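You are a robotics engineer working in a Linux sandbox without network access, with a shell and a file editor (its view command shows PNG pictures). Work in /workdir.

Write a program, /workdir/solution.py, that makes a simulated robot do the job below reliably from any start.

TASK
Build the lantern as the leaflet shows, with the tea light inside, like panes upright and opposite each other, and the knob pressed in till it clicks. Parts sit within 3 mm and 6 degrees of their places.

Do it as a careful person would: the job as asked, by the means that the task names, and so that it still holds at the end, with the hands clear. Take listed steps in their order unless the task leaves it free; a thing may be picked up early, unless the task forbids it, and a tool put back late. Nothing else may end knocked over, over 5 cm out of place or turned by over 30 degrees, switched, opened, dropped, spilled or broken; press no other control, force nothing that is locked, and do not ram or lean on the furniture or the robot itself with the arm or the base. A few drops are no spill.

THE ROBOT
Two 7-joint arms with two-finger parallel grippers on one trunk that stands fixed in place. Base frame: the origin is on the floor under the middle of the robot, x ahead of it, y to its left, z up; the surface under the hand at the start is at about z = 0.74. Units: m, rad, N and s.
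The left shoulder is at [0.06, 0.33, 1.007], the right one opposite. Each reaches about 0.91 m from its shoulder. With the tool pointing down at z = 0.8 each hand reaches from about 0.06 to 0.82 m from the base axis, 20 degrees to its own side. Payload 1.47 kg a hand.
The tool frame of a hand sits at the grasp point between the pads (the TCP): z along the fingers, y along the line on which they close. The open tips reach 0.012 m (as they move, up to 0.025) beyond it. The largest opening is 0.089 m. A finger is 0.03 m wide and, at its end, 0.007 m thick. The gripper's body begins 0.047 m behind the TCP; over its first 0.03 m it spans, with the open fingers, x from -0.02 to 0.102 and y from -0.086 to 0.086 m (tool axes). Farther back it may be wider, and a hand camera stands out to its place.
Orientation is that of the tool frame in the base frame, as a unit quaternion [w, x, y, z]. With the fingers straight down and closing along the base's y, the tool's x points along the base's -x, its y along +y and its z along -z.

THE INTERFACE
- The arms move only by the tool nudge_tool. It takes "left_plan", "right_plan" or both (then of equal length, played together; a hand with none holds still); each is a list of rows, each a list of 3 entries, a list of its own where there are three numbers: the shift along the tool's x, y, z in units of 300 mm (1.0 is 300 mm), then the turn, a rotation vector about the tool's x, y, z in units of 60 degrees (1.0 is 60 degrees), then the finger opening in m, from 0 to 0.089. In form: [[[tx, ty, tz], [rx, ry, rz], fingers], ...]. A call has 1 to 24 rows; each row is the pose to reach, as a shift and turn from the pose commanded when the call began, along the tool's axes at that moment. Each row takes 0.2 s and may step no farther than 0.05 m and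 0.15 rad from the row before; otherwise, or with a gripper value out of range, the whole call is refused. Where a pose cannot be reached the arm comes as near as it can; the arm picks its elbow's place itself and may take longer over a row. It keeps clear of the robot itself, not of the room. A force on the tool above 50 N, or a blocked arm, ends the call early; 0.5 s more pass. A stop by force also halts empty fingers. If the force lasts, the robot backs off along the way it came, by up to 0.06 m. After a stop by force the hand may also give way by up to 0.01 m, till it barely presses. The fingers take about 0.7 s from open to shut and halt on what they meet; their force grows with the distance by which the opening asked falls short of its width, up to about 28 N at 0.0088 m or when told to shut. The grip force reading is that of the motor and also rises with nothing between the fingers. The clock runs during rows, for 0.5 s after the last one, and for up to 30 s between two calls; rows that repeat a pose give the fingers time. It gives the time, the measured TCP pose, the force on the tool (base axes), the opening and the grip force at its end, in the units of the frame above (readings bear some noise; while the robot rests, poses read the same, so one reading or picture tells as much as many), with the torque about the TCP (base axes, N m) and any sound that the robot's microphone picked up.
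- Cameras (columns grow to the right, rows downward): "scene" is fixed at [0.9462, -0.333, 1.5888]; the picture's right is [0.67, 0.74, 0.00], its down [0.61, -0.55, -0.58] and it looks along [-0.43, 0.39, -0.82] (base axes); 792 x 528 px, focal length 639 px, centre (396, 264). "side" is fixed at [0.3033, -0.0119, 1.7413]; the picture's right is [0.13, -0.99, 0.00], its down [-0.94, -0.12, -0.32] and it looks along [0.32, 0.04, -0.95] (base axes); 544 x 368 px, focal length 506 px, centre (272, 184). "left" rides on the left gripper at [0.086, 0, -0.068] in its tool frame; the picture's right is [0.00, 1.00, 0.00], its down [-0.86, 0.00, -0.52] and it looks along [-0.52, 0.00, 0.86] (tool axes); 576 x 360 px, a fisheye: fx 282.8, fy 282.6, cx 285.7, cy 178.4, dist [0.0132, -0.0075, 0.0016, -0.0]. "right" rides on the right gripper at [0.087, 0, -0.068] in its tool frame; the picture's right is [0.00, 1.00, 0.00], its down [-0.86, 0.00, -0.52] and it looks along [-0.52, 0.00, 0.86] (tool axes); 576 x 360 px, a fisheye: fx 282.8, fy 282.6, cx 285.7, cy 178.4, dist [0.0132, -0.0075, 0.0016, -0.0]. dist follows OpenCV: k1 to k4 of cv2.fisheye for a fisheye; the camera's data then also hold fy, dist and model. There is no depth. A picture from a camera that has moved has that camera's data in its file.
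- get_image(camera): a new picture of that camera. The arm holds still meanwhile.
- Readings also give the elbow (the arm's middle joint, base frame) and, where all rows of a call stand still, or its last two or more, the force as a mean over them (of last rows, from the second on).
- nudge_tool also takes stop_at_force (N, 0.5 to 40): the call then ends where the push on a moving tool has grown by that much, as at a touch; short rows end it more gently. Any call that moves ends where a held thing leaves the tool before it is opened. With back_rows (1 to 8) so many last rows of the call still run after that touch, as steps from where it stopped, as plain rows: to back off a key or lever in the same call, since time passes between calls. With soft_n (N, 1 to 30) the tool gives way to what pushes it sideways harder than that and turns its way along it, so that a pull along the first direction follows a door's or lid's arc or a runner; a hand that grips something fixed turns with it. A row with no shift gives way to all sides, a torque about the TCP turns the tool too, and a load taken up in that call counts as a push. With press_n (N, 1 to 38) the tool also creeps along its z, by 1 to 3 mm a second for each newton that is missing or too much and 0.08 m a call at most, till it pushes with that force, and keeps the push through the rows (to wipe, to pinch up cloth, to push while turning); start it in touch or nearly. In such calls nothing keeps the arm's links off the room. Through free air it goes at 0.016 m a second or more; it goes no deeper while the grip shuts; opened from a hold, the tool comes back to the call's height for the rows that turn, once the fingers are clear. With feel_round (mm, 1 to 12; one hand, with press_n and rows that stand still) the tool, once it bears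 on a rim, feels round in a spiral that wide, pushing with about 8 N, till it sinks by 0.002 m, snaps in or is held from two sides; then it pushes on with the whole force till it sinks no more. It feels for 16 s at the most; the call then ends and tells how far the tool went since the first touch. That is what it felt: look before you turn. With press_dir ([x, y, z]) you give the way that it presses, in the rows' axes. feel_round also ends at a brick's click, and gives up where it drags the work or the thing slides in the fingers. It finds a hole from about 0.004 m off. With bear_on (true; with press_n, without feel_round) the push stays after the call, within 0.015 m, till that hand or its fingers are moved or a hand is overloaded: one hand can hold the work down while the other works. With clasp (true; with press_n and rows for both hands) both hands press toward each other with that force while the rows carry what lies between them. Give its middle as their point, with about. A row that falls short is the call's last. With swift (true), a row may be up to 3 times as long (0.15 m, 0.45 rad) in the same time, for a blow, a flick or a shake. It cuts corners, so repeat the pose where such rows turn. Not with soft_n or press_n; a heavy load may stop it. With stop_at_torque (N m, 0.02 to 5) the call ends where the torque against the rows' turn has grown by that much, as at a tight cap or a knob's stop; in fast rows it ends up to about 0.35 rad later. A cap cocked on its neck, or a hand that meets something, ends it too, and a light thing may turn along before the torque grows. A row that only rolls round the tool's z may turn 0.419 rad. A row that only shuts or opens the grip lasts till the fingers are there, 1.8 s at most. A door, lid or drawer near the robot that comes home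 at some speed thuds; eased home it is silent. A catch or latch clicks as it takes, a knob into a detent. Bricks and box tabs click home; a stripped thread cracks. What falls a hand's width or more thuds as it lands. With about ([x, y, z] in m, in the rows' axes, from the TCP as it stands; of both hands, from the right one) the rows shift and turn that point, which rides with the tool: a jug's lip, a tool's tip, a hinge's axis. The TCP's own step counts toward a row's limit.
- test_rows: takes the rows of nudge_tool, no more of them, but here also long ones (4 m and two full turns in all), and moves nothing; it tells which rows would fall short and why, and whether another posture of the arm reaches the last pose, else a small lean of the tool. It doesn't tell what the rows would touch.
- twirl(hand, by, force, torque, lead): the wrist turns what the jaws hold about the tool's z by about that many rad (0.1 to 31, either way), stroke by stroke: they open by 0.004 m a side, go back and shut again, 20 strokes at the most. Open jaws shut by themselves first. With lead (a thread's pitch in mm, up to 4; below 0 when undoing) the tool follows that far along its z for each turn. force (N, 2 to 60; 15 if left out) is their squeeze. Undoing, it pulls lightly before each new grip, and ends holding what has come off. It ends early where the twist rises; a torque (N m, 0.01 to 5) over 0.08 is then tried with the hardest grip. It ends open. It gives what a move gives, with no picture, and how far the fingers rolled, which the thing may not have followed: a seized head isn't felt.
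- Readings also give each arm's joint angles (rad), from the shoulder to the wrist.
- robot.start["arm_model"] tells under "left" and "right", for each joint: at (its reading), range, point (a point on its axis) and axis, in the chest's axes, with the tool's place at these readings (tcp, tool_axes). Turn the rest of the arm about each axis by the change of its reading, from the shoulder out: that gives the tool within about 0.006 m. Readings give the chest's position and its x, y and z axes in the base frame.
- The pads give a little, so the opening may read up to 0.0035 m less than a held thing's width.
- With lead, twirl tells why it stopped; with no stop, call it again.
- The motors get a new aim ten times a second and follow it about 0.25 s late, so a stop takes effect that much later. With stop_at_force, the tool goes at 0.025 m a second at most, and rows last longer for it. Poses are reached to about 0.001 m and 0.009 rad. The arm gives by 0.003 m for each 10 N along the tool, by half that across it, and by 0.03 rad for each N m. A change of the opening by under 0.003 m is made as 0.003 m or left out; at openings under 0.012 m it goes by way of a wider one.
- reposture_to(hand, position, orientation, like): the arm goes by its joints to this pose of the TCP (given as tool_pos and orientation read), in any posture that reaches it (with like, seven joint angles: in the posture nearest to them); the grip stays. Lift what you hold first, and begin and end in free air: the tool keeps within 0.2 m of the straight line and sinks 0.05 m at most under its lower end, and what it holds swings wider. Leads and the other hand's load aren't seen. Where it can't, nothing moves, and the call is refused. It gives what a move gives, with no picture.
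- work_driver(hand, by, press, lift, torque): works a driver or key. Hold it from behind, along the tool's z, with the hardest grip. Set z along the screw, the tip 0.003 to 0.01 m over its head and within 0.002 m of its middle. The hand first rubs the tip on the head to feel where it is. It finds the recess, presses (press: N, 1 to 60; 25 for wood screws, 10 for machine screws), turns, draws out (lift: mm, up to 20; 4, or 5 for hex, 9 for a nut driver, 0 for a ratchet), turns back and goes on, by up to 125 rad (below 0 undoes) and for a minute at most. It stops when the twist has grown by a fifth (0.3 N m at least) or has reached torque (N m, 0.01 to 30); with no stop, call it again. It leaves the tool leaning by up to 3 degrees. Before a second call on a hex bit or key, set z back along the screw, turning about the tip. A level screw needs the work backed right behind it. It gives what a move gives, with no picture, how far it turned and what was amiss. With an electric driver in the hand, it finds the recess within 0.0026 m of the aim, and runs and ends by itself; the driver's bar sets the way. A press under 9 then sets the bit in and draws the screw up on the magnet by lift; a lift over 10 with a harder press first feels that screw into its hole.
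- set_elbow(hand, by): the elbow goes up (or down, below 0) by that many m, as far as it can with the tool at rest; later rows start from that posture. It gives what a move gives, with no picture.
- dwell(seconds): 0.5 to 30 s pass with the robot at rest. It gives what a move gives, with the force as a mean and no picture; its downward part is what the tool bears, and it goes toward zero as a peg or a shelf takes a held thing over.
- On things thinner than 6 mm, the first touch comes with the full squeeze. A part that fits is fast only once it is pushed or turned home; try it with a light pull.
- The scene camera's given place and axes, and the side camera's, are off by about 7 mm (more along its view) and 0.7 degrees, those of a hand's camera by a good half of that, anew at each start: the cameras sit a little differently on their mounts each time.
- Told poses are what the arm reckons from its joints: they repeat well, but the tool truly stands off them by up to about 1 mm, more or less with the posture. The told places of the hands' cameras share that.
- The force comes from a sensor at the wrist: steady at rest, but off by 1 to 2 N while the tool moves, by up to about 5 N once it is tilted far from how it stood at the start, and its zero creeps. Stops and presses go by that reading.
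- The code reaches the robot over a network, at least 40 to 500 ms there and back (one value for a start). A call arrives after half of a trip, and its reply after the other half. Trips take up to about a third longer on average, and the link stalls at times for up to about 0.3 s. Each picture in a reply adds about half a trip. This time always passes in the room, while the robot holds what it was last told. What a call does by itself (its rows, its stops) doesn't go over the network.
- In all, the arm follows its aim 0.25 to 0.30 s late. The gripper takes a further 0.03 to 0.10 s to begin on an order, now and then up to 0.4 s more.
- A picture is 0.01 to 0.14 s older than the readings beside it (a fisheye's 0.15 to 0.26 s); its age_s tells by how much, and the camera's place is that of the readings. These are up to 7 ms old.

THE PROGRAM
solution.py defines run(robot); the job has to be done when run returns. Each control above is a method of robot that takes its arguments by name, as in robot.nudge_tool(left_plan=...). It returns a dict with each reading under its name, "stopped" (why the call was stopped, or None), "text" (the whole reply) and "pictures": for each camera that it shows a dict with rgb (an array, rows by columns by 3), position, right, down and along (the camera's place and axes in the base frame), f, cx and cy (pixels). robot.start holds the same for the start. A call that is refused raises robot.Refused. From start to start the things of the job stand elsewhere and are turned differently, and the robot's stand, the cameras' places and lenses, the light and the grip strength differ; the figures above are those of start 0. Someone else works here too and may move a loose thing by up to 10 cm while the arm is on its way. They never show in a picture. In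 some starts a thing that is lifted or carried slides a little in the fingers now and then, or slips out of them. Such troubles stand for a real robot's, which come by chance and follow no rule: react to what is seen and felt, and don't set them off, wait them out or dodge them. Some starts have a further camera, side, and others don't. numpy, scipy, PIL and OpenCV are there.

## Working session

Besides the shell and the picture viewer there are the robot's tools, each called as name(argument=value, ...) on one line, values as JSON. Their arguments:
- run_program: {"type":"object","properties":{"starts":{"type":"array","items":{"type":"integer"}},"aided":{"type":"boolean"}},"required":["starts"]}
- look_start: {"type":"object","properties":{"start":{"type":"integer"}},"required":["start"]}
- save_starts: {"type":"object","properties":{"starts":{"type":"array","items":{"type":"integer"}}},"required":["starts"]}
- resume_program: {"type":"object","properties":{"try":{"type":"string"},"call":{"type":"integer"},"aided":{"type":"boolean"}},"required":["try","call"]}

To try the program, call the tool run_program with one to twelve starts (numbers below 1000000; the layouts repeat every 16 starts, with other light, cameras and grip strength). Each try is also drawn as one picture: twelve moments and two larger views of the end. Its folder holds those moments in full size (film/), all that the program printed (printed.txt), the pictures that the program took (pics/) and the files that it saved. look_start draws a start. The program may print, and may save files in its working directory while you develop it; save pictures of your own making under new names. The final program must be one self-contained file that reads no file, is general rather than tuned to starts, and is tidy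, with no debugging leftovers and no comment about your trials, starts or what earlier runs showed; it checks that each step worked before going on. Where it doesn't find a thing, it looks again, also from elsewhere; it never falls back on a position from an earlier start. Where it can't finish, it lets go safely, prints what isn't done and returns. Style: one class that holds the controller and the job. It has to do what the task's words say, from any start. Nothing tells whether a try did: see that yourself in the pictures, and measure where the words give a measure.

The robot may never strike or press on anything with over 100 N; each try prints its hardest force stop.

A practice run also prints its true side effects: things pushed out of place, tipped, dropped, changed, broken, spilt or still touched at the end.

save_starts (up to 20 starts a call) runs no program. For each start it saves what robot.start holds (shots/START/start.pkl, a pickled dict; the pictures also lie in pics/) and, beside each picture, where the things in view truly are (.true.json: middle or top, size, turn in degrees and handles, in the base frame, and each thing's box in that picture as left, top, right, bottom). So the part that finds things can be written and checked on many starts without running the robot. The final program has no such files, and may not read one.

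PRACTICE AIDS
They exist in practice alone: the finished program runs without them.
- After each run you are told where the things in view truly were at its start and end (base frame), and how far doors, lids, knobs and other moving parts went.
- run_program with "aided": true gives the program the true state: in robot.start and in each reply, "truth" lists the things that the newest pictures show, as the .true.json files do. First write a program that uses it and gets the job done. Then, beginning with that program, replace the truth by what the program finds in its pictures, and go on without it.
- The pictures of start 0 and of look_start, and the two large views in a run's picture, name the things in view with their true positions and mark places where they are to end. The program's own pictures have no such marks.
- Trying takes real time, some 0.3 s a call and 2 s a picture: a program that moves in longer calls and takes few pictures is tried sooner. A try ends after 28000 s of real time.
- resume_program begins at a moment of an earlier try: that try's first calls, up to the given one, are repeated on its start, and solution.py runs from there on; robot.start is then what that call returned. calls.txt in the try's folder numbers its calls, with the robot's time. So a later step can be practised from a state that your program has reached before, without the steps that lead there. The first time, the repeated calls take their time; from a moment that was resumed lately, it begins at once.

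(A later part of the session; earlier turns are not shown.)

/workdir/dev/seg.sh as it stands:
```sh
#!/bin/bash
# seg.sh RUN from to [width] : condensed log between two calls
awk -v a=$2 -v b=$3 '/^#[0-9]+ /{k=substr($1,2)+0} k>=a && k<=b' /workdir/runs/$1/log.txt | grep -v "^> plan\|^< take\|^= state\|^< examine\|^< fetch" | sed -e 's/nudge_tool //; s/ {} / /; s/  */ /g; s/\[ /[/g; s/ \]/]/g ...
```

```bash
cd /workdir; cat src/60_job.py | sed -n 1,330p
```

```text
    # ---- Knowing the lantern

    def open_slots(self):
        """The empty slots of the leaflet's first unfinished step."""
        empty = [slot for slot in self.slots if slot.part is None]
        return [slot for slot in empty if slot.kind == empty[0].kind]

    def progress(self):
        return sum(slot.part is not None for slot in self.slots)

    def bearers(self, slot):
        under = {'red pane': 'post', 'green pane': 'post', 'frame': 'post', 'roof': 'frame', 'knob': 'roof'}.get(slot.kind)
        return [other for other in self.slots
                if other.kind == under and other.part and norm((other.pose - slot.pose)[:2, 3]) < 65]

    def seat(self, slot):
        """The pose for a slot, taken from the tops of the parts that it will touch."""
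        bearers = self.bearers(slot)
        if not bearers:
            return self.base.pose @ slot.pose
        corners = np.array(slab(12, 12, *[bearers[0].part.shape.high[2]] * 2))
        nominal = np.vstack([moved(self.base.pose @ other.pose, corners) for other in bearers])
        actual = np.vstack([moved(other.part.pose, corners) for other in bearers])
        a, b = ((points - points.mean(0)) @ (1, 1j, 0) for points in (nominal, actual))
        shift = pose(actual.mean(0) * (1, 1, 0)) @ yawed(np.angle(b @ a.conj(), deg=True)) @ pose(-nominal.mean(0) * (1, 1, 0))
        return shift @ self.base.pose @ slot.pose

    def sitting(self, part, slot):
        """A part's pose, turned as its slot has it, if it sits there; the knob may still want pressing. Else None."""
        spec, slack = KINDS[part.kind], 4.5 if part.kind == 'knob' else 1
        for flip, turn in itertools.product(spec.flips, spec.turns):
            where = part.pose @ flip @ yawed(turn)
            off = inv(self.base.pose @ slot.pose) @ where
            if (norm(off[:2, 3]) < 4.5 and abs(off[2, 3]) < 3.5 * slack
                    and norm(turn_of(off)[:2]) < 3.5 * slack and abs(turn_of(off)[2]) < 9):
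                return where
        return None

    def admit(self, part, slot):
        """Counts a part to the lantern if it sits in a slot, and no farther off its seat than the fit allows."""
        where = self.sitting(part, slot)
        if where is not None:
            off, freedom = inv(self.seat(slot)) @ where, KINDS[part.kind].freedom
            state = np.clip(np.r_[off[:3, 3], turn_of(off)], -freedom, freedom)
            part.pose, slot.part = self.seat(slot) @ pose(state[:3], state[3:]), part
        return where is not None

    def crooked(self):
        """The slots whose posts lean. A light touch tips a post, and it may stay jammed so."""
        return [slot for slot in self.slots if slot.kind == 'post' and slot.part and tilt_of(slot.part.pose) > 1.7]

    def plumb(self, slots, views):
        """Sees which of the posts in some slots have come to lean, or stand upright again."""
        for slot in [slot for slot in slots if slot.kind == 'post' and slot.part]:
            marks = [(0.5, slot.part.pose)]
            for turn in (UPRIGHT, (5, 0, 0), (-5, 0, 0), (0, 5, 0), (0, -5, 0)):
                trial = self.new_thing('post', self.base.pose @ slot.pose @ pose(turn=turn), None)
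                support = fit([trial], self.scenery(slot.part), views, (0.3, 0.3, 0.3, 3, 3, 0.5), (8, 4, 2), axes=trial.pose)
                marks.append((support - 0.05 * any(turn), trial.pose))
                if support > 0.8:
                    break
            found = max(marks, key=lambda mark: mark[0])[1]
            if among(slot, self.crooked()) or tilt_of(found) > 1.7:
                slot.part.pose = found

    def dismiss(self, slot):
        """Counts a slot's part as loose again, and so the panes that it bears."""
        for other in [other for other in self.slots if other.part and among(slot, self.bearers(other))] + [slot]:
            other.part.doubt, other.part = ANY_WAY, None

    def confirm_lantern(self, views):
        """Empties the slots of parts that have been upset. Those that others have shut in stay as they are."""
        filled = [slot for slot in self.slots if slot.part is not None]
        filled = filled[-1:] if self.slots[-3].part else filled[1:]
        self.plumb(filled, views)
        for slot in filled[::-1]:
            share, shown = filling(slot.part, self.scenery(slot.part), views)
            if shown > 0.2 and share < 0.3 and self.measure(Record(**vars(slot.part)), views, (2, 2), [0.3] * 6) < 0.15:
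                self.things = self.scenery(slot.part)
                self.dismiss(slot)

    def intruders(self):
        """The loose parts that lie on the base or reach over it, and not where they belong."""
        parts = [thing for name, spec in KINDS.items() if spec.depth for thing in self.loose(name)
                 if all(self.sitting(thing, slot) is None for slot in self.open_slots() if slot.kind == name)]
        skins = [moved(inv(self.base.pose) @ part.pose, part.shape.skin) for part in parts]
        return [part for part, skin in zip(parts, skins) if ((abs(skin[:, :2]).max(1) < 58) & (skin[:, 2] > 13)).any()]

    # ---- Choosing grasps

    def effort(self, hand, tools, rise):
        """The cost of tool poses that the hand must also reach from above, and their postures; NaN out of reach."""
        _, first, index = np.unique(tools.reshape(-1, 16).round(2) + 0.0, axis=0, return_index=True, return_inverse=True)
        distinct, arm = tools.reshape(-1, 4, 4)[first], self.arms[hand]
        low, high = np.full((2, len(first), 7), np.nan)
        upright = lean_of(distinct) < 103
        low[upright] = solve(arm, distinct[upright])
        reached = ~np.isnan(low[:, 0])
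        if reached.any():
            high[reached] = solve_from(arm, raised(rise) @ distinct[reached], low[reached])
        costs = np.maximum(strain(low), strain(high)) + 0.3 * lean_of(distinct) + 70 * np.maximum(0, -distinct[:, 2, 0]) ** 2
        return costs[index].reshape(tools.shape[:-2]), low[index].reshape(*tools.shape[:-2], 7)

    def crowding(self, part, tool, grasp, opening):
        """The cost of having the hand on a part, shut and open, among the other things."""
        obstacles, pieces = self.scenery(part), gripper(tool, opening)
        if (gap_between(gripper(tool, grasp.width), [], 1) < 0.1 or gap_between(pieces, obstacles, 1) < 0.6
                or gap_between(gripper(tool, max(0, grasp.width - 5))[:2], obstacles, 1, -np.inf) < 0.3):
            return np.inf
        gap = min(gap_between(gripper(tool @ raised(-back), opening), obstacles, 8) for back in (7, 22, 40))
        return 6 * (8 - gap) + 2 * overreach(pieces) if gap > 0.5 else np.inf

    def plan(self, part, errands):
        """The best hand, grasp and errand for a part, or None. Each errand has a goal and a cost."""
        spec, options = KINDS[part.kind], []
        goals, tolls = np.array([errand.goal for errand in errands]), np.array([errand.cost for errand in errands])
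        grasps = [Record(start=part.pose @ flip, **vars(grasp)) for flip in spec.flips for grasp in spec.grasps
                  if lean_of(part.pose @ flip @ grasp.tool) < 64]
        for hand in HANDS if grasps else ():
            pick, first = self.effort(hand, np.array([grasp.start @ grasp.tool for grasp in grasps]), 45)
            tools = goals[:, None] @ np.array([grasp.tool for grasp in grasps])
            place, second = self.effort(hand, tools, spec.depth + spec.sag + 20)
            if part.kind == 'knob' and errands[0].slot:  # its hole is not to be seen with the camera underneath
                place[tools[..., 2, 0] < -0.4] = np.nan
            costs = pick + place + tolls[:, None] + [grasp.cost for grasp in grasps] + 1.5 * abs(first - second).max(2)
            costs += self.dice.uniform(0, 15 * self.setbacks[self.progress()], costs.shape)
            options += [(costs[g, k], hand, g, k, first[k], second[g, k]) for g, k in np.argwhere(np.isfinite(costs))]
        best, least, at_pick = None, np.inf, {}
        for cost, hand, g, k, *postures in sorted(options):
            if cost >= least:
                break
            grasp, tool = grasps[k], grasps[k].start @ grasps[k].tool
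            if k not in at_pick:
                fits = part is self.base or gap_between(gripper(tool, grasp.opening), [part], 2) > 0.5
                at_pick[k] = self.crowding(part, tool, grasp, grasp.opening) if fits else np.inf
            cost += at_pick[k]
            if cost < least:
                cost += max(self.crowding(part, where @ grasp.tool, grasp, grasp.width + 9)
                            for where in (goals[g], *errands[g].via))
            if cost < least and headroom(self.arms[hand], np.array(postures), self.scenery(part)).min() > 12:
                best, least = Record(cost=cost, hand=hand, grasp=grasp, errand=errands[g]), cost
        return best

    def errands_to(self, slots, turns):
        return [errand_to(raised(short) @ self.seat(slot) @ yawed(turn), short, slot, turn, short)
                for slot in slots for turn in turns for short in KINDS[slot.kind].shorts]

    def bare_spot(self, things):
        """A place on the table that is in easy reach and far from some things."""
        spots = np.array([(x, y) for x in range(430, 700, 15) for y in range(-420, 421, 15)])
        points = np.vstack([moved(thing.pose, thing.shape.skin[:120])[:, :2] for thing in things])
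        room = np.minimum(norm(spots[:, None] - points, axis=2).min(1), 130)
        return spots[(room - 0.15 * norm(spots - (540, 0), axis=1)).argmax()]

    def detours(self, part, errands):
        """Errands that put a part where it can be taken in a better way: on a bare stretch of the table, or in its block.

        As a last resort it is put on the table as it is held, to tip over there.
        """
        spot = self.bare_spot(self.scenery(part))
        attitudes = [(turn, height) for turn, height in table_attitudes(part.kind) if turn[2, 2] > -0.9]
        goals = [pose((*(spot - moved(turn, part.shape.middle)[:2]), height)) @ turn
                 for turn, height in attitudes[::len(attitudes) // 14 + 1]]
        goals += [where for spec, where in self.homes
                  if spec is KINDS[part.kind] and not self.overlaps(self.new_thing(part.kind, where, None))]
        result, start, points = [], part.pose, moved(part.pose, part.shape.skin)
        for goal in goals:
            part.pose = goal
            onward, part.pose = self.plan(part, errands), start
            cost = onward.cost if onward else 900 - 300 * goal[2, 2] + self.dice.uniform(0, 60)
            result += [errand_to(goal @ yawed(spin), cost) for spin in KINDS[part.kind].turns]
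        foot = pose((*-points.mean(0)[:2], -points[:, 2].min())) @ start
        return result + [errand_to(yawed(yaw, (*spot, TABLE)) @ foot, 1400) for yaw in range(0, 360, 45) if not on_its_head(part)]

    def choose(self, part, slots):
        """How to put a part into one of some slots or, if no grasp allows that, where it can be grasped anew."""
        errands = self.errands_to(slots, KINDS[part.kind].turns)
        choice = self.plan(part, errands)
        if choice is None and part.kind == 'post':
            choice = self.plan(part, self.errands_to(slots, QUARTERS))
        return choice or self.plan(part, self.detours(part, errands))

    def nearest(self, part, shift=(0, 0, 0)):
        """The gap between a part, when shifted, and the thing closest to it; and that thing."""
        points = moved(part.pose, part.shape.skin) + shift
        return min(((distance(thing.shape, moved(inv(thing.pose), points)).min(), thing) for thing in self.scenery(part)),
                   key=lambda entry: entry[0])

    def plan_push(self, part, options):
        """Of some strokes of the shut fingers, the best that a free hand can make without touching other things; or None."""
        tools = np.reshape([[option.tool, pose(option.way) @ option.tool] for option in options], (-1, 2, 4, 4))
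        hands = [hand for hand in HANDS if options and self.held[hand] is None]
        costs = np.array([self.effort(hand, tools, 45)[0].max(1) + [option.cost for option in options] for hand in hands])
        others = [thing for thing in self.scenery(part) if not among(thing, self.held.values())]
        for side, k in sorted(np.argwhere(np.isfinite(costs)), key=lambda index: costs[tuple(index)]):
            best = options[k]
            if all(gap_between(gripper(pose(shift) @ best.tool, 0), others, 2) > 1.2
                   for shift in (*np.linspace(0, best.way, 7), -30 * best.tool[:3, 2])):
                return hands[side], best
        return None

    def plan_shove(self, part):
        """A stroke that takes a part towards more room: a push on its side, or a drag with the fingers pressed on a flat face.

        A knob on its head is pushed over.
        """
        points, others, options = moved(part.pose, part.shape.skin), self.scenery(part), []
        crowd, (gap, wall) = np.vstack([moved(thing.pose, thing.shape.skin[:200]) for thing in others]), self.nearest(part)
        level = points[:, 2].min() + (21 if on_its_head(part) else 2)
        face = np.flatnonzero(part.shape.normals @ part.pose[2, :3] > 0.88)[:12 * (KINDS[part.kind].turns != ALL_ROUND)]
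        for turn, length in itertools.product(range(0, 360, 30), (40, 70, 110, 160)):
            axes = levelled(wall.pose, 0) @ yawed(turn)
            way, local = length * axes[:3, 0], moved(inv(axes), points)
            if min(self.nearest(part, way * share + (0, 0, 4))[0] for share in np.linspace(0, 1, 9)) < min(2, gap) - 1:
                continue
            room = norm((crowd - points.mean(0) - way)[:, :2], axis=1) - 0.4 * (crowd[:, 2] - TABLE)
            stretch = min(self.stretch(hand, points.mean(0) + way) for hand in HANDS)
            cost = (0.3 * length - 3 * min(70, room.min()) + max(580, stretch) + 4 * max(650, stretch)
                    + 5 * max(150, abs(points.mean(0)[0] + way[0] - 570)))
            middle, behind = local.mean(0), local[:, 0].min() - 10
            options += [stroke(cost + 2 * abs(aside), axes, (behind, middle[1] + aside, level), yaw, pitch, way, 0.8)
                        for aside in range(-15, 16, 3) for yaw in (90, 270) for pitch in (0, -12, 12, -24, 24, -40, 40)]
            options += [stroke(cost + 30 + norm(point - middle - (20, 0, 0)), axes, point + (0, 0, 2), yaw, pitch, way, -1.5)
                        for point in local[face] for yaw in QUARTERS for pitch in (0, -25, 25, -45, 45)]
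        return self.plan_push(part, options)

    def plan_straightening(self, slot):
        """A push on the head of a leaning post that ends where its side will be when it stands upright."""
        upright, head = self.base.pose @ slot.pose, slab(18, 18, 92, 105)
        axes = yawed(np.angle(slot.part.pose[:2, 2] @ (-1, -1j), deg=True), moved(upright, (0, 0, 95)))
        start, end = (moved(inv(axes) @ where, head)[:, 0].min() for where in (slot.part.pose, upright))
        return self.plan_push(slot.part, [stroke(0, axes, (start - 14, 0, -2), yaw, pitch, (end - start + 6.5) * axes[:3, 0])
                                          for yaw in (90, 270) for pitch in (0, -15, 15, -30, 30)])

    def plan_slide(self):
        """Poses that lead the base into the clear and into easy reach of both hands; and the small parts in that way."""
        start, others = self.base.pose, self.scenery(self.base)
        moves = np.array([(0, 0, 0)] + [(x - start[0, 3], y - start[1, 3], yaw) for x in range(455, 680, 12)
                                        for y in range(-180, 181, 12) for yaw in (0, -14, 14, -28, 28)])
        ways = np.array([[pose((x, y, 0)) @ start @ yawed(yaw) for x, y, yaw in np.linspace(0, move, 6)] for move in moves])
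        back = inv(ways)[..., :2, :]
        gaps = np.array([abs(back[..., :3] @ moved(thing.pose, thing.shape.skin[:120]).T + back[..., 3:]).max(2).min(2) - 60
                         for thing in others])
        crowding = 2 * np.maximum(0, 45 - gaps[..., -1]) + 1000 * (gaps.min(2) < np.minimum(10, gaps[..., 0] - 1))
        tolls = np.array([{'roof': 50, 'tea light': 50, 'knob': 90}.get(thing.kind, np.inf) for thing in others])
        stretch = np.maximum(*[self.stretch(hand, ways[:, -1, :3, 3]) for hand in HANDS])
        costs = (np.maximum(stretch, 600) + 2 * np.maximum(stretch, 655) + np.minimum(crowding, tolls[:, None]).sum(0)
                 + 0.1 * norm(moves[:, :2], axis=1) + 0.2 * abs(moves[:, 2]))
        best = costs.argmin()
        if stretch[0] < 660 or costs[best] > costs[0] - 35:
            return None, []
        return ways[best], [thing for thing, wanted in zip(others, crowding[:, best] > tolls) if wanted]

    # ---- Taking

    def examine(self, part):
        """Measures a loose part from close by, and sees which way round it is. Returns the views."""
        self.focus = part.pose[:2, 3]
        hand = self.free_hand(self.focus)
        views = self.inspect(hand, part, (190,) * (4 if part.doubt == ANY_WAY else 2))
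        if self.measure(part, views, (7, 4, 2, 2)) < 0.38:
            self.things = self.things if part is self.base else self.scenery(part)
            raise RuntimeError(f'the {part.kind} is not where it was seen')
        if part.kind.endswith('pane') and upside_down(part, self.things, views):
            part.pose = part.pose @ turned_over(104, (1, 0, 0))
        if part.kind == 'post':
            for _ in range(3):
                if groove_turn(part, self.things, views)[1] < 0.7:
                    views = self.inspect(hand, part, (190,), views)
                    self.measure(part, views)
            part.pose = part.pose @ yawed(groove_turn(part, self.things, views)[0])
        part.pose = bedded(part)
        return views

    def take(self, part, choice, views):
        hand, grasp, part.pose = choice.hand, choice.grasp, choice.grasp.start
        self.set_jaws(hand, grasp.opening)
        self.travel(hand, part.pose @ grasp.tool @ raised(-40), 35)
        view = self.look(hand)
        share, shown = filling(part, self.scenery(part), [view])
        if shown > 0.015 and share < 0.27:
            raise RuntimeError(f'the {part.kind} is not where it was seen')
        self.measure(part, views + [view], (3, 2), (1.5, 1.5, 0.5, 0.5, 0.5, 2))
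        part.pose = bedded(part)
        goal = part.pose @ grasp.tool
        self.straight(hand, goal @ raised(-30))
        self.straight(hand, goal, 3, stop_at_force=5)
        if norm((self.tool(hand) - goal)[:3, 3]) > 3:
            raise RuntimeError(f'the fingers met something before the {part.kind}')
        if gap_between(gripper(goal, grasp.width), []) < 1.4 and not self.reading['stopped']:
            self.sink(hand, 6, 3)
        self.set_jaws(hand, max(0, grasp.width - 13))
        if abs(self.width(hand) - grasp.width + 1) > 3.2 or self.width(hand) < 1:
            self.set_jaws(hand, grasp.opening)
            raise RuntimeError(f'the fingers did not close on the {part.kind}')
        off = inv(self.tool(hand)) @ part.pose @ grasp.tool
        part.grip = pose(off[:3, 3] * (1, 0, 1), turn_of(off) * (0, 1, 0)) @ inv(grasp.tool)
        part.origin, part.width, part.pose = part.pose, self.width(hand), self.tool(hand) @ part.grip
        self.held[hand], self.jaws[hand], self.errand, self.clicked = part, 0.0, choice.errand, False
        if KINDS[part.kind].sag and part.doubt != ANY_WAY:
            self.homes.append((KINDS[part.kind], part.origin))
        self.lift(hand, 35, self.way_out(hand))

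    def push(self, hand, move):
        """Makes a stroke with the shut fingers."""
        self.jaws[hand] = 0.0
        self.travel(hand, move.tool @ raised(-35), 35)
        self.straight(hand, move.tool, 3, stop_at_force=5)
        if move.rise:
            self.sink(hand, 5 - move.rise, 3)
            self.straight(hand, raised(move.rise) @ self.aim[hand])
        self.straight(hand, pose(move.way) @ self.aim[hand], 3, stop_at_force=9 if move.rise < 0 else 6)
        self.straight(hand, pose(-4 * unit(move.way)) @ self.aim[hand] @ raised(-40), 5)

    def shove(self, part, views):
        """Pushes a part away from what it lies against, if there is a way to. It then has to be found again."""
        gap, wall = self.nearest(part)
        if gap < 25 and wall.doubt and not among(wall, self.lantern()):
            self.measure(wall, views, (3, 2))
        choice = self.plan_shove(part)
        if choice is not None:
            self.push(*choice)
            self.things = self.scenery(part)

    def straighten(self, slot):
        """Pushes a leaning post upright. If it does not stay so, it has to be put in anew."""
        for hand in sorted(HANDS, key=lambda side: self.held[side] is not None):
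            self.reach(hand, [self.resting_pose(hand)])
        self.focus = slot.part.pose[:2, 3]
```

```bash
cd /workdir; sed -n 330,612p src/60_job.py
```

```text
        self.focus = slot.part.pose[:2, 3]
        for last in (False, False, True):
            self.plumb([slot], self.inspect(self.free_hand(self.focus), slot.part))
            if not among(slot, self.crooked()):
                return
            choice = None if last else self.plan_straightening(slot)
            if choice is not None:
                self.push(*choice)
        self.dismiss(slot)
        raise RuntimeError('a post does not stand upright')

    def fetch(self, slots):
        """Takes up a part for one of some slots, unless it sits there already; but first any other that is in the way."""
        name = slots[0].kind
        if not self.loose(name):
            raise RuntimeError(f'no {name} is to be seen')
        part = min(self.loose(name) + self.intruders(), key=lambda thing: (
            thing.kind != name or all(self.sitting(thing, slot) is None for slot in slots), thing.snags, thing.kind == name,
            norm((thing.pose - self.base.pose)[:2, 3]) / (3 if thing.doubt == ANY_WAY else 1)))
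        views = self.examine(part)
        if part.kind != name:
            errands = self.errands_to([slot for slot in self.slots if slot.kind == part.kind], (0,))
            choice = self.plan(part, self.detours(part, errands))
        elif any(self.admit(part, slot) for slot in slots):
            return self.confirm_lantern(views)
        else:
            choice = self.choose(part, slots)
        if choice is None:
            part.snags += 1
            self.shove(part, views)
            raise RuntimeError(f'the {part.kind} could not be grasped as it lay')
        self.take(part, choice, views)

    def settle_base(self):
        """If the base should be slid elsewhere, takes up a part that is in its way, or else the base."""
        way, hindrances = self.plan_slide()
        choice, part = None, [*hindrances, self.base][0]
        if way is not None:
            views, errands = self.examine(part), [errand_to(way[-1], via=way[1:-1])]
            if hindrances:
                spot = self.bare_spot(self.scenery(part) + [self.new_thing('base', where, None) for where in way])
                errands = [errand_to(pose((*spot - part.pose[:2, 3], 0)) @ part.pose @ yawed(turn))
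                           for turn in KINDS[part.kind].turns]
            choice = self.plan(part, errands)
        self.settled = choice is None
        if choice is not None:
            self.take(part, choice, views)

    # ---- Putting

    def watch(self, hand, drop):
        """Brings the free hand to where its camera sees the foot of the held part from the side; a knob, between the fingers."""
        helper, part = other_hand(hand), self.held[hand]
        across = part.pose[:3, 0] if part.kind.endswith('pane') else np.cross(self.tool(hand)[:3, 1], UP) * (part.kind != 'knob')
        self.jaws[helper] = 89.0
        self.reach(helper, self.vantages(helper, part.pose[:3, 3], 285, (-26, -36, -46), subject=part, across=across, drop=drop))

    def sight(self, hand):
        """Pictures from both hands. The lantern is measured in the first one that shows it well; the other is made to agree."""
        own, side, group = self.look(hand), self.look(other_hand(hand)), self.lantern()
        carry(group, levelled(self.base.pose, TABLE))
        before = self.base.pose
        first = fit(group, self.things, [own], (2, 2, 0.7, 0.1, 0.1, 1.5), (6, 3, 2), axes=before)
        carry(group, self.base.pose if first > 0.55 else before)
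        before = self.base.pose
        second = fit(group, self.things, [side], (3, 3, 1.5, 0.3, 0.3, 1.5), (8, 4, 2, 2), axes=before)
        leads = second > max(0.55, first + 0.1) and first < 0.7
        carry(group + [side], levelled(self.base.pose, TABLE) if leads else before)
        if max(first, second) < 0.42:
            raise RuntimeError('the lantern is not where it was seen')
        return [own, side] if second > 0.35 and not self.parked(other_hand(hand)) else [own]

    def gauge(self, hand, slot):
        """Measures the parts that will bear the held one, and how that lies in the fingers: it may have slid or swung."""
        views, part, tool = self.sight(hand), self.held[hand], self.tool(hand)
        self.plumb(self.bearers(slot), views)
        for bearer in self.bearers(slot):
            doubt = np.minimum((0.5, 0.5, 0.1, 0.3, 0.3, 1), KINDS[bearer.kind].freedom + 0.002)
            if fit([bearer.part], self.things, views, doubt, (3, 2), axes=bearer.part.pose) < 0.15 and bearer.kind != 'post':
                self.dismiss(bearer)
                raise RuntimeError(f'the {bearer.kind} has left its seat')
        axes = tool @ pose((0, 0, 15), (0, np.degrees(np.arctan2(-tool[2, 0], -tool[2, 2])), 0))
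        others, marks = self.scenery(part), []
        for slide, swing in itertools.product(range(0, 19 + KINDS[part.kind].sag, 9), (0, -9, 9)):
            trial = Record(**{**vars(part), 'pose': axes @ pose((0, 0, slide), (0, swing, 0)) @ inv(axes) @ part.pose})
            support = fit([trial], others, views, (1, 0.4, 5, 0.4, 2, 0.01), (10, 5, 2, 2), axes=axes)
            marks.append((support - 0.1 * bool(slide or swing), trial.pose))
            if marks[-1][0] > 0.8:
                break
        part.pose = max(marks, key=lambda mark: mark[0])[1]
        part.grip = inv(tool) @ part.pose

    def line_up(self, hand, goal):
        """Brings the held part's foot over a goal. The joints settle a little differently at each approach."""
        part, wish = self.held[hand], goal
        self.straight(hand, wish @ inv(part.grip), 5)
        for allowed in (0.35, 0.4, 0.45, 0.5, 0.6):
            miss = (goal - part.pose)[:3, 3] * (1, 1, 0)
            if norm(miss) < allowed:
                break
            wish = pose(0.5 * miss) @ wish
            self.follow(hand, [raised(rise) @ wish @ inv(part.grip) for rise in (5, 5, 0, 0)])

    def sink(self, hand, depth, force):
        """Lowers the hand until it meets something, gently at both ends of the way."""
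        drops, self.tare = [0.0], self.reading[hand + '_wrist_force'][2]
        while drops[-1] < depth:
            drops.append(drops[-1] + (5 if 12 < drops[-1] < depth - 18 else 1.3))
        self.follow(hand, [raised(-drop) @ self.aim[hand] for drop in drops[1:]], stop_at_force=force)

    def press(self, hand, forces, over):
        """Pushes down with one force after another until the knob clicks, keeping the hand over a pose; then eases off."""
        for force in [*forces, 2]:
            if force == 2 or not self.clicked:
                back = pose((over - self.tool(hand))[:3, 3] * (1, 1, 0))
                self.follow(hand, [back @ self.aim[hand]] * 6, press_n=float(np.clip(force + self.tare, 1, 38)),
                            press_dir=(-self.aim[hand][2, :3]).tolist())

    def roof_rise(self, hand, roof):
        """Lifts the knob by 4 mm and lowers it again. Returns how far the roof was seen to come along; 2 if it is hidden."""
        trial, others = Record(**vars(roof)), self.scenery(roof)
        fit([trial], others, [self.look(other_hand(hand))], (3, 3, 1.5, 0.3, 0.3, 1.5), (8, 4, 2))
        before, trial.pose = trial.pose, raised(2) @ trial.pose
        self.straight(hand, raised(4.5) @ self.aim[hand])
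        fit([trial], others, [self.look(other_hand(hand))], (0.02, 0.02, 4, 0.02, 0.02, 0.02))
        self.sink(hand, 9, 3)
        return (trial.pose - before)[2, 3]

    def stick_knob(self, hand, slot):
        """Presses the held knob down, ever harder while it gives. Returns whether it has clicked or sticks in the roof."""
        self.sink(hand, 11, 3)
        start, roof = self.tool(hand), self.bearers(slot)[0].part
        for force in (11, 15, 19, 23, 27):
            self.press(hand, (force - 5, force), start)
            gain = (start - self.tool(hand))[2, 3]
            last = force == 27 or gain > 4.5 or (force > 11 and gain < 0.5)
            if self.clicked or ((last or gain > 2) and self.roof_rise(hand, roof) > (1.9 if gain > 2 else 2.6)):
                return True
            if last:
                break
        return False

    def thread_pane(self, hand, errand, goal):
        """Lowers the held pane into its grooves. If it misses one, it tips the post with too little force to feel."""
        pane = self.held[hand]
        for height in (74, errand.short):
            self.sink(hand, (pane.pose - goal)[2, 3] - height, 4)
            self.plumb(self.bearers(errand.slot), self.sight(hand))
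            if (pane.pose - goal)[2, 3] > height + 4.5 or self.crooked():
                return False
        return True

    def insert(self, hand, errand, goal):
        """Lowers the held part from just over its seat. Returns whether it went in."""
        part, depth = self.held[hand], KINDS[errand.slot.kind].depth
        if part.kind == 'knob':
            return self.stick_knob(hand, errand.slot)
        if errand.short:
            return self.thread_pane(hand, errand, goal)
        self.sink(hand, depth + 9, 4 if part.kind == 'tea light' else 8)
        return (part.pose - goal)[2, 3] < min(4.5, 0.55 * depth)

    def release(self, hand):
        part, self.held[hand] = self.held[hand], None
        self.set_jaws(hand, min(89, part.width + 10))
        self.straight(hand, self.aim[hand] @ raised(-40), 8)

    def put(self, hand, errand):
        """Puts the held part into its slot and checks that it sits there."""
        part, slot = self.held[hand], errand.slot
        spec = KINDS[part.kind]
        hover = spec.depth + spec.sag + 20
        self.travel(hand, raised(hover) @ self.seat(slot) @ yawed(errand.turn) @ inv(part.grip), hover - errand.short)
        self.watch(hand, hover)
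        if spec.sag:
            self.gauge(hand, slot)
            self.straight(hand, raised(spec.depth + 15) @ self.seat(slot) @ yawed(errand.turn) @ inv(part.grip), 8)
        for trial in TRIALS:
            self.gauge(hand, slot)
            if self.crooked():
                return
            goal, aside = self.seat(slot) @ yawed(errand.turn), unit(self.tool(hand)[:3, 1] * (1, 1, 0))
            shift = spec.play * (trial[0] * np.cross(aside, (0, 0, 1)) + trial[1] * aside)
            self.line_up(hand, pose(shift) @ raised(spec.depth + 3) @ goal)
            if self.insert(hand, errand, goal):
                break
            self.straight(hand, raised(max(5, spec.depth + 6 - (part.pose - goal)[2, 3])) @ self.aim[hand], 8)
        else:
            raise RuntimeError(f'the {part.kind} does not go in')
        place = inv(self.base.pose) @ (part.pose if part.kind == 'knob' else goal)
        part.pose, part.doubt = self.base.pose @ place, ANY_WAY
        self.release(hand)
        views = self.sight(hand)
        part.pose = self.base.pose @ place
        agreement = self.measure(part, views, (5, 3, 2), (0.5, 0.5, 2, 0.7, 0.7, 1))
        if agreement > (0.35 if errand.short else 0.6) and self.admit(part, slot):
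            self.confirm_lantern(views)
        else:
            self.plumb(self.slots, views)

    def set_down(self, hand, goal):
        """Puts the held part on the table or back where it was taken from."""
        part = self.held[hand]
        if part is self.base:
            return self.slide_base(hand, goal)
        hover = 22 + KINDS[part.kind].sag
        self.travel(hand, raised(hover + 6) @ goal @ inv(part.grip), hover + 6)
        for trial in TRIALS[:6]:
            self.line_up(hand, pose((*trial, hover)) @ goal)
            self.sink(hand, hover + 6, 4)
            if (part.pose - goal)[2, 3] < 6:
                break
        self.release(hand)
        part.doubt = ANY_WAY

    def slide_base(self, hand, goal):
        """Leads the base along the table: its rim gives too little hold to carry it over other things."""
        self.straight(hand, raised(1) @ goal @ inv(self.base.grip), 4, stop_at_force=6)
        self.release(hand)
        self.examine(self.base)

    def press_knob(self):
        """Presses on the knob with the shut fingers, ever harder, until it clicks."""
        knob = self.slots[-1].part
        over = moved(knob.pose, (0, 0, knob.shape.high[2] + finger_tip(0) + 12))
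        tools = np.array([downward(yaw, 0, over) for yaw in range(0, 360, 20)])
        costs = np.nan_to_num([self.effort(hand, tools, 20)[0] for hand in HANDS], nan=1e9)
        side, k = np.unravel_index(costs.argmin(), costs.shape)
        hand = HANDS[side]
        self.jaws[hand] = 0.0
        self.travel(hand, tools[k], 20)
        self.sight(hand)
        self.straight(hand, pose((moved(knob.pose, (0, 0, knob.shape.high[2])) - over) * (1, 1, 0)) @ tools[k])
        self.sink(hand, 19, 3)
        if self.reading['stopped']:
            self.press(hand, (9, 15, 21, 27, 33, 38), self.tool(hand))
        self.straight(hand, raised(40) @ self.aim[hand], 8)
        if not self.clicked:
            raise RuntimeError('the knob has not clicked')

    # ---- The job

    def advance(self):
        """Does the next thing that is needed."""
        holder, slots = next((hand for hand in HANDS if self.held[hand]), None), self.open_slots()
        if not self.surveyed:
            self.survey()
        elif holder and self.errand.slot is None:
            self.set_down(holder, self.errand.goal)
        elif self.crooked() and (holder or not self.intruders()):
            self.straighten(self.crooked()[0])
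        elif holder and among(self.errand.slot, slots):
            self.put(holder, self.errand)
        elif holder:
            self.set_down(holder, self.held[holder].origin)
        elif not self.settled:
            self.settle_base()
        elif slots:
            self.fetch(slots)
        elif not self.clicked:
            self.press_knob()
        else:
            self.check()

    def check(self):
        """Looks the finished lantern over from a few sides."""
        middle = moved(self.base.pose, (0, 0, 130))
        views = self.observe(self.free_hand(middle), middle, (260, 260, 260), pitches=(0, -14, -28))
        self.find_lantern(views)
        self.confirm_lantern(views)
        self.finished = not self.open_slots()

    def stand_back(self):
        """Puts down what is held and takes both hands away."""
        for hand in HANDS:
            try:
                if self.held[hand]:
                    self.set_down(hand, self.held[hand].origin)
                self.withdraw()
            except (RuntimeError, self.robot.Refused) as trouble:
                print(f'While standing back: {trouble}.')

    def build(self):
```

```bash
cd /workdir; bash dev/seg.sh 034_start112 287 345 170
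```

```text
#287 R p=[554.3 26.3 985.6] w=2.7 F=[0.8, -0.5, -1.1] 
#288 L p=[420.4 174.6 1107.2] w=88.7 F=[1.4, 1.5, -0.1] 
#289 L p=[325. 27. 1039.8] w=88.7 F=[1.9, 2.0, 0.5] 
#290 #291  fit base+ v=1 q=0.77 ERR [0.64 0.48 -1.53] yaw -0.2 tilt 0.0/0
 fit base+ v=1 q=0.81 ERR [2.29 -0.45 -1.43] yaw -0.2 tilt 0.3/0
 fit post v=2 q=0.78 ERR [-0.06 0.55 -0.92] yaw -1.6 tilt 0.1/0
 fit green pane v=2 q=0.79 ERR [0.45 -0.35 0.25] yaw -0.1 tilt 0.9/0
#292 R p=[553.6 26.3 959.9] w=2.7 F=[0.6, -0.3, -0.7] 
#293 #294  fit base+ v=1 q=0.80 ERR [0.76 0.16 -1.61] yaw -0.1 tilt 0.1/0
 fit base+ v=1 q=0.81 ERR [2.81 -0.32 -1.68] yaw -0.2 tilt 0.3/0
 fit post v=2 q=0.85 ERR [-0.09 0.09 -0.86] yaw -1.7 tilt 0.2/0
 fit green pane v=2 q=0.76 ERR [-0.09 -0.17 0.09] yaw -0.1 tilt 0.4/0
#295 R p=[553.3 27. 947.4] w=2.7 F=[0.8, -0.6, -1.0] 
#296 R p=[553.1 27.1 947.6] w=2.7 F=[0.8, -0.6, -1.0] 
> insert ['right', 'green pane']
#297 R {saf4} p=[552.9 26.7 905.] w=2.7 F=[0.9, -0.5, -1.0] 
#298 R {saf4} p=[553. 26.9 903.9] w=2.7 F=[0.9, -0.6, -1.2] 
#299 #300  fit base+ v=1 q=0.74 ERR [0.83 0.3 -0.93] yaw -0.0 tilt 0.1/0
 fit base+ v=1 q=0.75 ERR [2.86 -0.39 -1.63] yaw -0.3 tilt 0.3/0
 fit post v=2 q=0.84 ERR [-0.11 0.04 -1.18] yaw -1.7 tilt 0.3/0
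#301 R {saf4} p=[553. 27.7 858.1] w=2.7 F=[1.1, -0.3, -0.9] 
#302 R {saf4} p=[553.5 27. 852.7] w=2.7 F=[0.7, -0.6, -1.0] 
#303 #304  fit base+ v=1 q=0.84 ERR [1.12 0.39 -0.6] yaw -0.1 tilt 0.1/0
 fit base+ v=1 q=0.85 ERR [3.98 -0.32 -2.55] yaw -0.2 tilt 0.3/0
 fit post v=2 q=0.91 ERR [0.37 0.4 0.25] yaw -0.0 tilt 0.7/0
< insert 0.9s True
#305 R p=[553.5 27.2 853.] w=12.8 F=[0.9, -0.6, -0.8] 
#306 R p=[553.2 27.7 893.] w=12.8 F=[0.9, -0.4, -0.8] 
#307 #308  fit base+ v=1 q=0.69 ERR [1.24 0.18 -1.22] yaw 0.0 tilt 0.1/0
 fit base+ v=1 q=0.88 ERR [3.52 -0.38 -2.07] yaw -0.3 tilt 0.4/0
 fit green pane v=2 q=0.81 ERR [1.38 -0.9 1.74] yaw -0.3 tilt 0.3/0
placed green pane [-0.2 2.1 1.7]
 fit post v=2 q=0.81 ERR [0.81 -0. 1.23] yaw 0.5 tilt 0.4/0
< put 4.5s 
> straighten ['post']
#309 L p=[425.3 436.6 1051.9] w=88.7 F=[0.5, 0.2, -0.5] 
#310 L p=[369.4 540.2 1059.9] w=88.7 F=[0.7, 0.0, -0.6] 
#311 R p=[374.1 -536.8 1056.3] w=12.8 F=[1.0, -0.6, -0.7] 
#312 R p=[369.3 -539.8 1058.5] w=12.8 F=[0.8, -0.6, -0.5] 
#313 L p=[622.8 87.3 910.7] w=88.7 F=[0.5, 0.0, -0.5] 
#314 #315 L p=[638.5 101.8 908.8] w=88.7 F=[0.4, -0.1, 0.1] 
#316  fit post v=2 q=0.80 ERR [0.2 -0.09 -0.53] yaw -1.1 tilt 0.3/0
< straighten 0.8s 
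> fetch ['green pane']
> examine ['green pane']
#317 L p=[370.4 539.8 1060.1] w=88.7 F=[0.7, 0.2, -0.1] 
#318 R p=[686.7 -256.5 898.5] w=88.7 F=[0.8, -0.3, -0.9] 
#319 #320 R p=[681. -218.7 899.5] w=88.7 F=[0.7, -0.4, -0.9] 
#321 R p=[681.3 -218.9 899.5] w=88.7 F=[0.9, -0.4, -0.9] 
#322  fit green pane v=2 q=0.93 ERR [0.61 -0.04 -0.59] yaw 0.6 tilt 0.4/0
< plan 1.1s ('right', 42, 3, 0, 22, 20, 20)
> take ['green pane']
#323 R p=[681.2 -218.8 899.4] w=22.8 F=[0.9, -0.5, -1.1] 
#324 R p=[673.8 -238.7 861.1] w=22.8 F=[0.5, -0.7, -0.5] 
#325  fit green pane v=3 q=0.92 ERR [0.49 0.32 -0.64] yaw 0.5 tilt 0.4/0
#326 R p=[677.8 -237.6 851.7] w=22.8 F=[0.4, -0.8, -0.6] 
#327 R {saf5} p=[686.8 -234.3 823.5] w=22.8 F=[0.6, -0.7, -0.9] 
#328 R p=[687.7 -235.4 823.6] w=2.7 F=[1.6, -1.6, -0.6] 
#329 R p=[686.9 -234.7 878.2] w=2.7 F=[0.7, -0.8, -0.8] 
> put ['right', 'green pane']
#330 R p=[635.9 47.6 986.6] w=2.7 F=[0.6, -0.5, -1.0] 
#331 L p=[524.3 262.8 1169.7] w=88.7 F=[1.0, 1.2, -0.1] 
#332 L p=[476.2 44.2 1015.2] w=88.7 F=[1.7, 2.1, 0.6] 
#333 #334  fit base+ v=1 q=0.40 ERR [0.27 -0.1 -1.83] yaw -0.1 tilt 0.1/0
 fit base+ v=1 q=0.79 ERR [3.81 -0.32 -2.53] yaw -0.5 tilt 0.1/0
 fit post v=2 q=0.67 ERR [1.5 -0.3 0.76] yaw -1.8 tilt 1.7/0
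 fit green pane v=2 q=0.84 ERR [0.32 0.03 2.02] yaw 0.4 tilt 0.8/0
#335 R p=[636.5 47.4 958.] w=2.7 F=[0.7, -0.4, -1.1] 
#336 #337  fit base+ v=1 q=0.52 ERR [0.2 -0.17 -2.09] yaw -0.2 tilt 0.1/0
 fit base+ v=1 q=0.75 ERR [3.52 -0.32 -2.34] yaw -0.6 tilt 0.1/0
 fit post v=2 q=0.65 ERR [3.37 -0.93 0.4] yaw -0.7 tilt 0.5/0
 fit green pane v=2 q=0.81 ERR [0.25 -0.06 2.38] yaw -0.1 tilt 0.4/1
#338 R p=[636.8 47.6 946.6] w=2.7 F=[0.7, -0.3, -1.3] 
#339 R p=[636.3 48.1 946.4] w=2.7 F=[0.6, -0.4, -1.0] 
#340 R p=[636.3 47.7 946.2] w=2.7 F=[0.6, -0.5, -1.1] 
> insert ['right', 'green pane']
#341 R {saf4} p=[636.4 47.9 904.1] w=2.7 F=[0.7, -0.2, -0.9] 
#342 #343  fit base+ v=1 q=0.45 ERR [2.49 0.52 0.43] yaw -0.1 tilt 0.1/0
 fit base+ v=1 q=0.75 ERR [0.29 -0.54 1.93] yaw -0.9 tilt 0.7/0
 fit post v=2 q=0.64 ERR [-1.93 0.65 -0.54] yaw -0.8 tilt 2.0/3
< insert 0.6s False
#344 R p=[636.2 48.2 950.4] w=2.7 F=[0.8, -0.2, -1.0] 
#345 
```

```bash
cd /workdir; bash dev/seg.sh 034_start112 344 420 170 | head -120; cat dev/track.py; cat dev/pics.py
```

```text
#344 R p=[636.2 48.2 950.4] w=2.7 F=[0.8, -0.2, -1.0] 
#345 #346  fit base+ v=1 q=0.49 ERR [0.22 -0.25 -2.33] yaw -0.1 tilt 0.1/0
 fit base+ v=1 q=0.72 ERR [3.05 -0.21 -2.45] yaw -0.6 tilt 0.1/0
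 fit post v=2 q=0.70 ERR [3.15 -0.99 0.54] yaw -0.7 tilt 0.7/0
 fit green pane v=2 q=0.81 ERR [0.15 -0.4 2.91] yaw -0.1 tilt 0.8/1
#347 R p=[636.9 47.5 946.4] w=2.7 F=[0.3, -0.1, -0.8] 
#348 R p=[636.5 48. 946.6] w=2.7 F=[0.4, -0.2, -0.9] 
#349 R p=[635.5 48.4 946.5] w=2.7 F=[0.8, -0.1, -0.9] 
#350 R p=[635.4 47.1 946.7] w=2.7 F=[0.6, 0.0, -1.2] 
#351 R p=[636.3 48.3 946.2] w=2.7 F=[0.7, -0.2, -1.1] 
#352 R p=[636.3 48.3 946.6] w=2.7 F=[0.4, -0.2, -1.4] 
> insert ['right', 'green pane']
#353 R {saf4} p=[636.3 48.7 903.7] w=2.7 F=[0.6, -0.3, -1.1] 
#354 #355  fit base+ v=1 q=0.44 ERR [2.32 0.65 0.58] yaw -0.1 tilt 0.0/0
 fit base+ v=1 q=0.75 ERR [1.83 -0.24 0.9] yaw -0.8 tilt 0.7/0
 fit post v=2 q=0.68 ERR [-0.11 -0.1 -0.5] yaw 0.2 tilt 1.7/2
< insert 0.6s False
#356 R p=[636.3 48.3 950.5] w=2.7 F=[0.7, -0.3, -1.3] 
#357 #358  fit base+ v=1 q=0.51 ERR [0.45 -0.19 -2.35] yaw -0.3 tilt 0.1/0
 fit base+ v=1 q=0.74 ERR [3.74 -0.19 -3.] yaw -0.5 tilt 0.2/0
 fit post v=2 q=0.67 ERR [4.19 -1.06 0.52] yaw 0.4 tilt 1.0/0
 fit green pane v=2 q=0.72 ERR [0.57 0.21 2.58] yaw 0.0 tilt 0.3/0
#359 R p=[637.3 47.3 945.9] w=2.7 F=[0.6, 0.2, -0.9] 
#360 R p=[637.7 47.3 946.1] w=2.7 F=[0.4, -0.3, -1.5] 
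#361 R p=[637.6 47.3 945.6] w=2.7 F=[0.8, -0.1, -1.3] 
> insert ['right', 'green pane']
#362 R {saf4} p=[638. 48.3 937.8] w=2.7 F=[0.6, 0.2, -0.1] STOP11
#363 #364  fit base+ v=1 q=0.52 ERR [0.19 0.06 -2.02] yaw -0.1 tilt 0.1/0
 fit base+ v=1 q=0.80 ERR [3.7 -0.21 -2.83] yaw -0.6 tilt 0.0/0
 fit post v=2 q=0.80 ERR [4.01 -1.04 -0.46] yaw 0.3 tilt 0.9/0
< insert 0.6s False
#365 R p=[637.7 47.8 948.8] w=2.7 F=[0.8, -0.3, -1.1] 
#366 #367  fit base+ v=1 q=0.53 ERR [0.37 -0.34 -2.34] yaw -0.2 tilt 0.1/0
 fit base+ v=1 q=0.79 ERR [3.63 -0.16 -2.73] yaw -0.6 tilt 0.1/0
 fit post v=2 q=0.70 ERR [3.93 -0.96 0.51] yaw 0.3 tilt 0.9/0
 fit green pane v=2 q=0.74 ERR [0.02 -0.37 2.68] yaw 0.5 tilt 0.2/0
#368 R p=[635.8 47.6 946.3] w=2.7 F=[0.5, 0.0, -1.1] 
#369 R p=[636.5 47. 945.8] w=2.7 F=[0.8, -0.4, -1.0] 
#370 R p=[635.3 46.5 946.1] w=2.7 F=[0.4, -0.1, -1.0] 
#371 R p=[636.5 47.5 945.8] w=2.7 F=[0.9, 0.0, -1.1] 
> insert ['right', 'green pane']
#372 R {saf4} p=[637.1 47.9 904.] w=2.7 F=[0.5, -0.3, -1.1] 
#373 #374  fit base+ v=1 q=0.43 ERR [3.05 0.78 1.42] yaw -0.1 tilt 0.0/0
 fit base+ v=1 q=0.75 ERR [0.6 -0.54 1.9] yaw -0.9 tilt 0.7/0
 fit post v=2 q=0.65 ERR [0.91 -0.45 -1.15] yaw -2.7 tilt 0.8/0
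< insert 0.5s False
#375 R p=[637.2 47.8 949.] w=2.7 F=[0.6, -0.2, -1.1] 
#376 #377  fit base+ v=1 q=0.49 ERR [0.22 -0.15 -1.95] yaw -0.2 tilt 0.1/0
 fit base+ v=1 q=0.76 ERR [3.42 -0.27 -2.63] yaw -0.6 tilt 0.0/0
 fit post v=2 q=0.70 ERR [3.74 -1.07 0.52] yaw 0.3 tilt 0.9/0
 fit green pane v=2 q=0.73 ERR [0.07 0.21 2.68] yaw 0.6 tilt 0.2/0
#378 R p=[636.6 46.5 945.8] w=2.7 F=[0.4, -0.2, -1.3] 
#379 R p=[637.5 47.5 946.6] w=2.7 F=[0.5, -0.1, -0.9] 
#380 R p=[636.6 46.9 946.4] w=2.7 F=[0.9, -0.3, -1.1] 
> insert ['right', 'green pane']
#381 R {saf4} p=[636.7 47.4 937.5] w=2.7 F=[0.7, 0.0, -0.1] STOP11
#382 #383  fit base+ v=1 q=0.50 ERR [0.49 -0.52 -2.03] yaw -0.2 tilt 0.1/0
 fit base+ v=1 q=0.77 ERR [3.18 -0.18 -2.15] yaw -0.7 tilt 0.1/0
 fit post v=2 q=0.76 ERR [3.35 -0.09 -0.53] yaw 0.2 tilt 0.9/0
< insert 0.6s False
#384 R p=[636.5 46.7 949.2] w=2.7 F=[0.5, -0.1, -0.9] 
#385 #386  fit base+ v=1 q=0.51 ERR [0.42 -0.14 -2.14] yaw -0.3 tilt 0.1/0
 fit base+ v=1 q=0.80 ERR [3.42 -0.25 -2.46] yaw -0.6 tilt 0.1/0
 fit post v=2 q=0.70 ERR [3.34 -1.03 0.54] yaw 0.6 tilt 0.8/0
 fit green pane v=2 q=0.83 ERR [0.22 -0.82 2.93] yaw 0.6 tilt 1.0/1
#387 R p=[636.2 47.5 946.2] w=2.7 F=[0.4, -0.4, -1.1] 
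#388 R p=[636.5 48.5 946.3] w=2.7 F=[0.5, -0.3, -1.0] 
#389 R p=[636.4 47.2 946.2] w=2.7 F=[0.8, -0.2, -1.1] 
#390 R p=[635.8 47.8 945.8] w=2.7 F=[0.6, -0.3, -1.1] 
#391 R p=[636.7 48.4 946.8] w=2.7 F=[0.6, -0.1, -0.9] 
#392 R p=[636. 48. 946.2] w=2.7 F=[0.3, -0.1, -1.2] 
> insert ['right', 'green pane']
#393 R {saf4} p=[636.2 48.5 904.] w=2.7 F=[0.4, -0.2, -1.3] 
#394 #395  fit base+ v=1 q=0.50 ERR [1.46 0.14 -0.68] yaw -0.1 tilt 0.1/0
 fit base+ v=1 q=0.75 ERR [2.29 -0.38 0.71] yaw -0.7 tilt 0.7/0
 fit post v=2 q=0.68 ERR [0.46 -0.82 -1.16] yaw -3.0 tilt 0.9/0
< insert 0.6s False
#396 R p=[636. 48.4 949.2] w=2.7 F=[0.6, 0.0, -1.0] 
#397 #398  fit base+ v=1 q=0.51 ERR [0.35 -0.43 -2.46] yaw -0.3 tilt 0.1/0
 fit base+ v=1 q=0.77 ERR [3.75 -0.12 -2.83] yaw -0.3 tilt 0.0/0
 fit post v=2 q=0.67 ERR [4.13 -1.06 0.53] yaw 0.5 tilt 0.9/0
 fit green pane v=2 q=0.77 ERR [0.25 -0.22 3.03] yaw 0.1 tilt 0.4/1
#399 R p=[637. 47.6 946.1] w=2.7 F=[0.5, -0.2, -1.1] 
> insert ['right', 'green pane']
#400 R {saf4} p=[637. 47.3 937.6] w=2.7 F=[0.6, -0.1, 0.3] STOP11
#401 #402  fit base+ v=1 q=0.53 ERR [0.47 -0.19 -1.96] yaw -0.3 tilt 0.1/0
 fit base+ v=1 q=0.80 ERR [3.33 0.18 -2.57] yaw -0.4 tilt 0.2/0
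 fit post v=2 q=0.71 ERR [3.63 0.24 0.51] yaw 0.4 tilt 0.9/0
< insert 0.6s False
#403 R p=[636.8 47.1 948.8] w=2.7 F=[0.4, -0.4, -1.2] 
#404 #405  fit base+ v=1 q=0.51 ERR [0.55 -0.39 -2.14] yaw -0.3 tilt 0.1/0
 fit base+ v=1 q=0.80 ERR [3.42 0.14 -2.57] yaw -0.4 tilt 0.2/0
 fit post v=2 q=0.71 ERR [3.8 -0.76 0.53] yaw 0.5 tilt 0.9/0
 fit green pane v=2 q=0.73 ERR [0.46 0.02 2.37] yaw -0.4 tilt 0.7/0
#406 R p=[635.4 46.7 946.2] w=2.7 F=[0.8, -0.6, -1.3] 
#407 R p=[635.4 48.7 946.7] w=2.7 F=[0.5, -0.2, -0.9] 
#408 R p=[634.6 47.6 946.7] w=2.7 F=[0.4, 0.0, -1.1] 
#409 R p=[635.6 48.1 945.9] w=2.7 F=[0.6, -0.2, -1.0] 
#410 R p=[635.6 46.9 946.7] w=2.7 F=[0.8, -0.1, -0.8] 
> insert ['right', 'green pane']
#411 R {saf4} p=[635.5 47.3 904.2] w=2.7 F=[0.4, -0.3, -1.3] 
#412 #413  fit base+ v=1 q=0.51 ERR [2.07 0.42 0.61] yaw -0.2 tilt 0.1/0
 fit base+ v=1 q=0.68 ERR [1.37 0.02 0.37] yaw -0.5 tilt 0.5/0
 fit post v=2 q=0.68 ERR [0.91 -0.41 -0.96] yaw -0.2 tilt 0.8/0
#414 R {saf4} p=[635.5 47. 854.5] w=2.7 F=[0.6, -0.2, -1.0] 
#415 R {saf4} p=[635.5 47.1 852.3] w=2.7 F=[0.6, -0.2, -1.4] 
#416 #417  fit base+ v=1 q=0.47 ERR [2.15 0.2 0.09] yaw -0.2 tilt 0.2/0
 fit base+ v=1 q=0.53 ERR [-1.99 -0.54 1.57] yaw -0.5 tilt 0.1/0
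 fit post v=2 q=0.66 ERR [0.98 -0.43 -0.66] yaw -0.2 tilt 0.5/0
< insert 1.2s True
#418 R p=[635.4 47.2 852.2] w=12.8 F=[0.5, -0.2, -1.1] 
#419 R p=[639.3 33.5 889.8] w=12.8 F=[0.5, -0.2, -0.9] 
#420 
from replay import *
C=calls('runs/'+sys.argv[1]); last={}; off=int(sys.argv[3]) if len(sys.argv)>3 else 0; out=[]
for n,c in enumerate(C):
    if isinstance(c[2],str) or c[0] not in('get_image','start'): continue
    for t in c[2].get('truth') or []:
        if sys.argv[2] in t['name']:
            v=np.r_[np.array(t['centre'])*1000,t.get('tilt',0)]
            if not any(abs(v-o).max()<2.5 for o in last.values()): out.append(f"#{n+off} {v.round().astype(int).tolist()} y{t['yaw']:.0f}")
            last[tuple((v//3).tolist())]=v
print('; '.join(out[-60:]))
from replay import *
# pics.py run cols scale n[:x0,y0,x1,y1] ...
C=calls('runs/'+sys.argv[1]); ims=[]
for a in sys.argv[4:]:
    n,_,c=a.partition(':'); i=list(C[int(n)][2]['pictures'].values())[0]['rgb'][:,:,::-1]
    if c: x0,y0,x1,y1=map(int,c.split(',')); i=i[y0:y1,x0:x1]
    i=cv2.resize((255*(i/255.)**0.7).astype(np.uint8),None,fx=float(sys.argv[3]),fy=float(sys.argv[3]),interpolation=cv2.INTER_CUBIC); cv2.putText(i,n,(4,14),0,0.5,(255,255,0),1); ims.append(i)
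mont(ims,int(sys.argv[2]))
```

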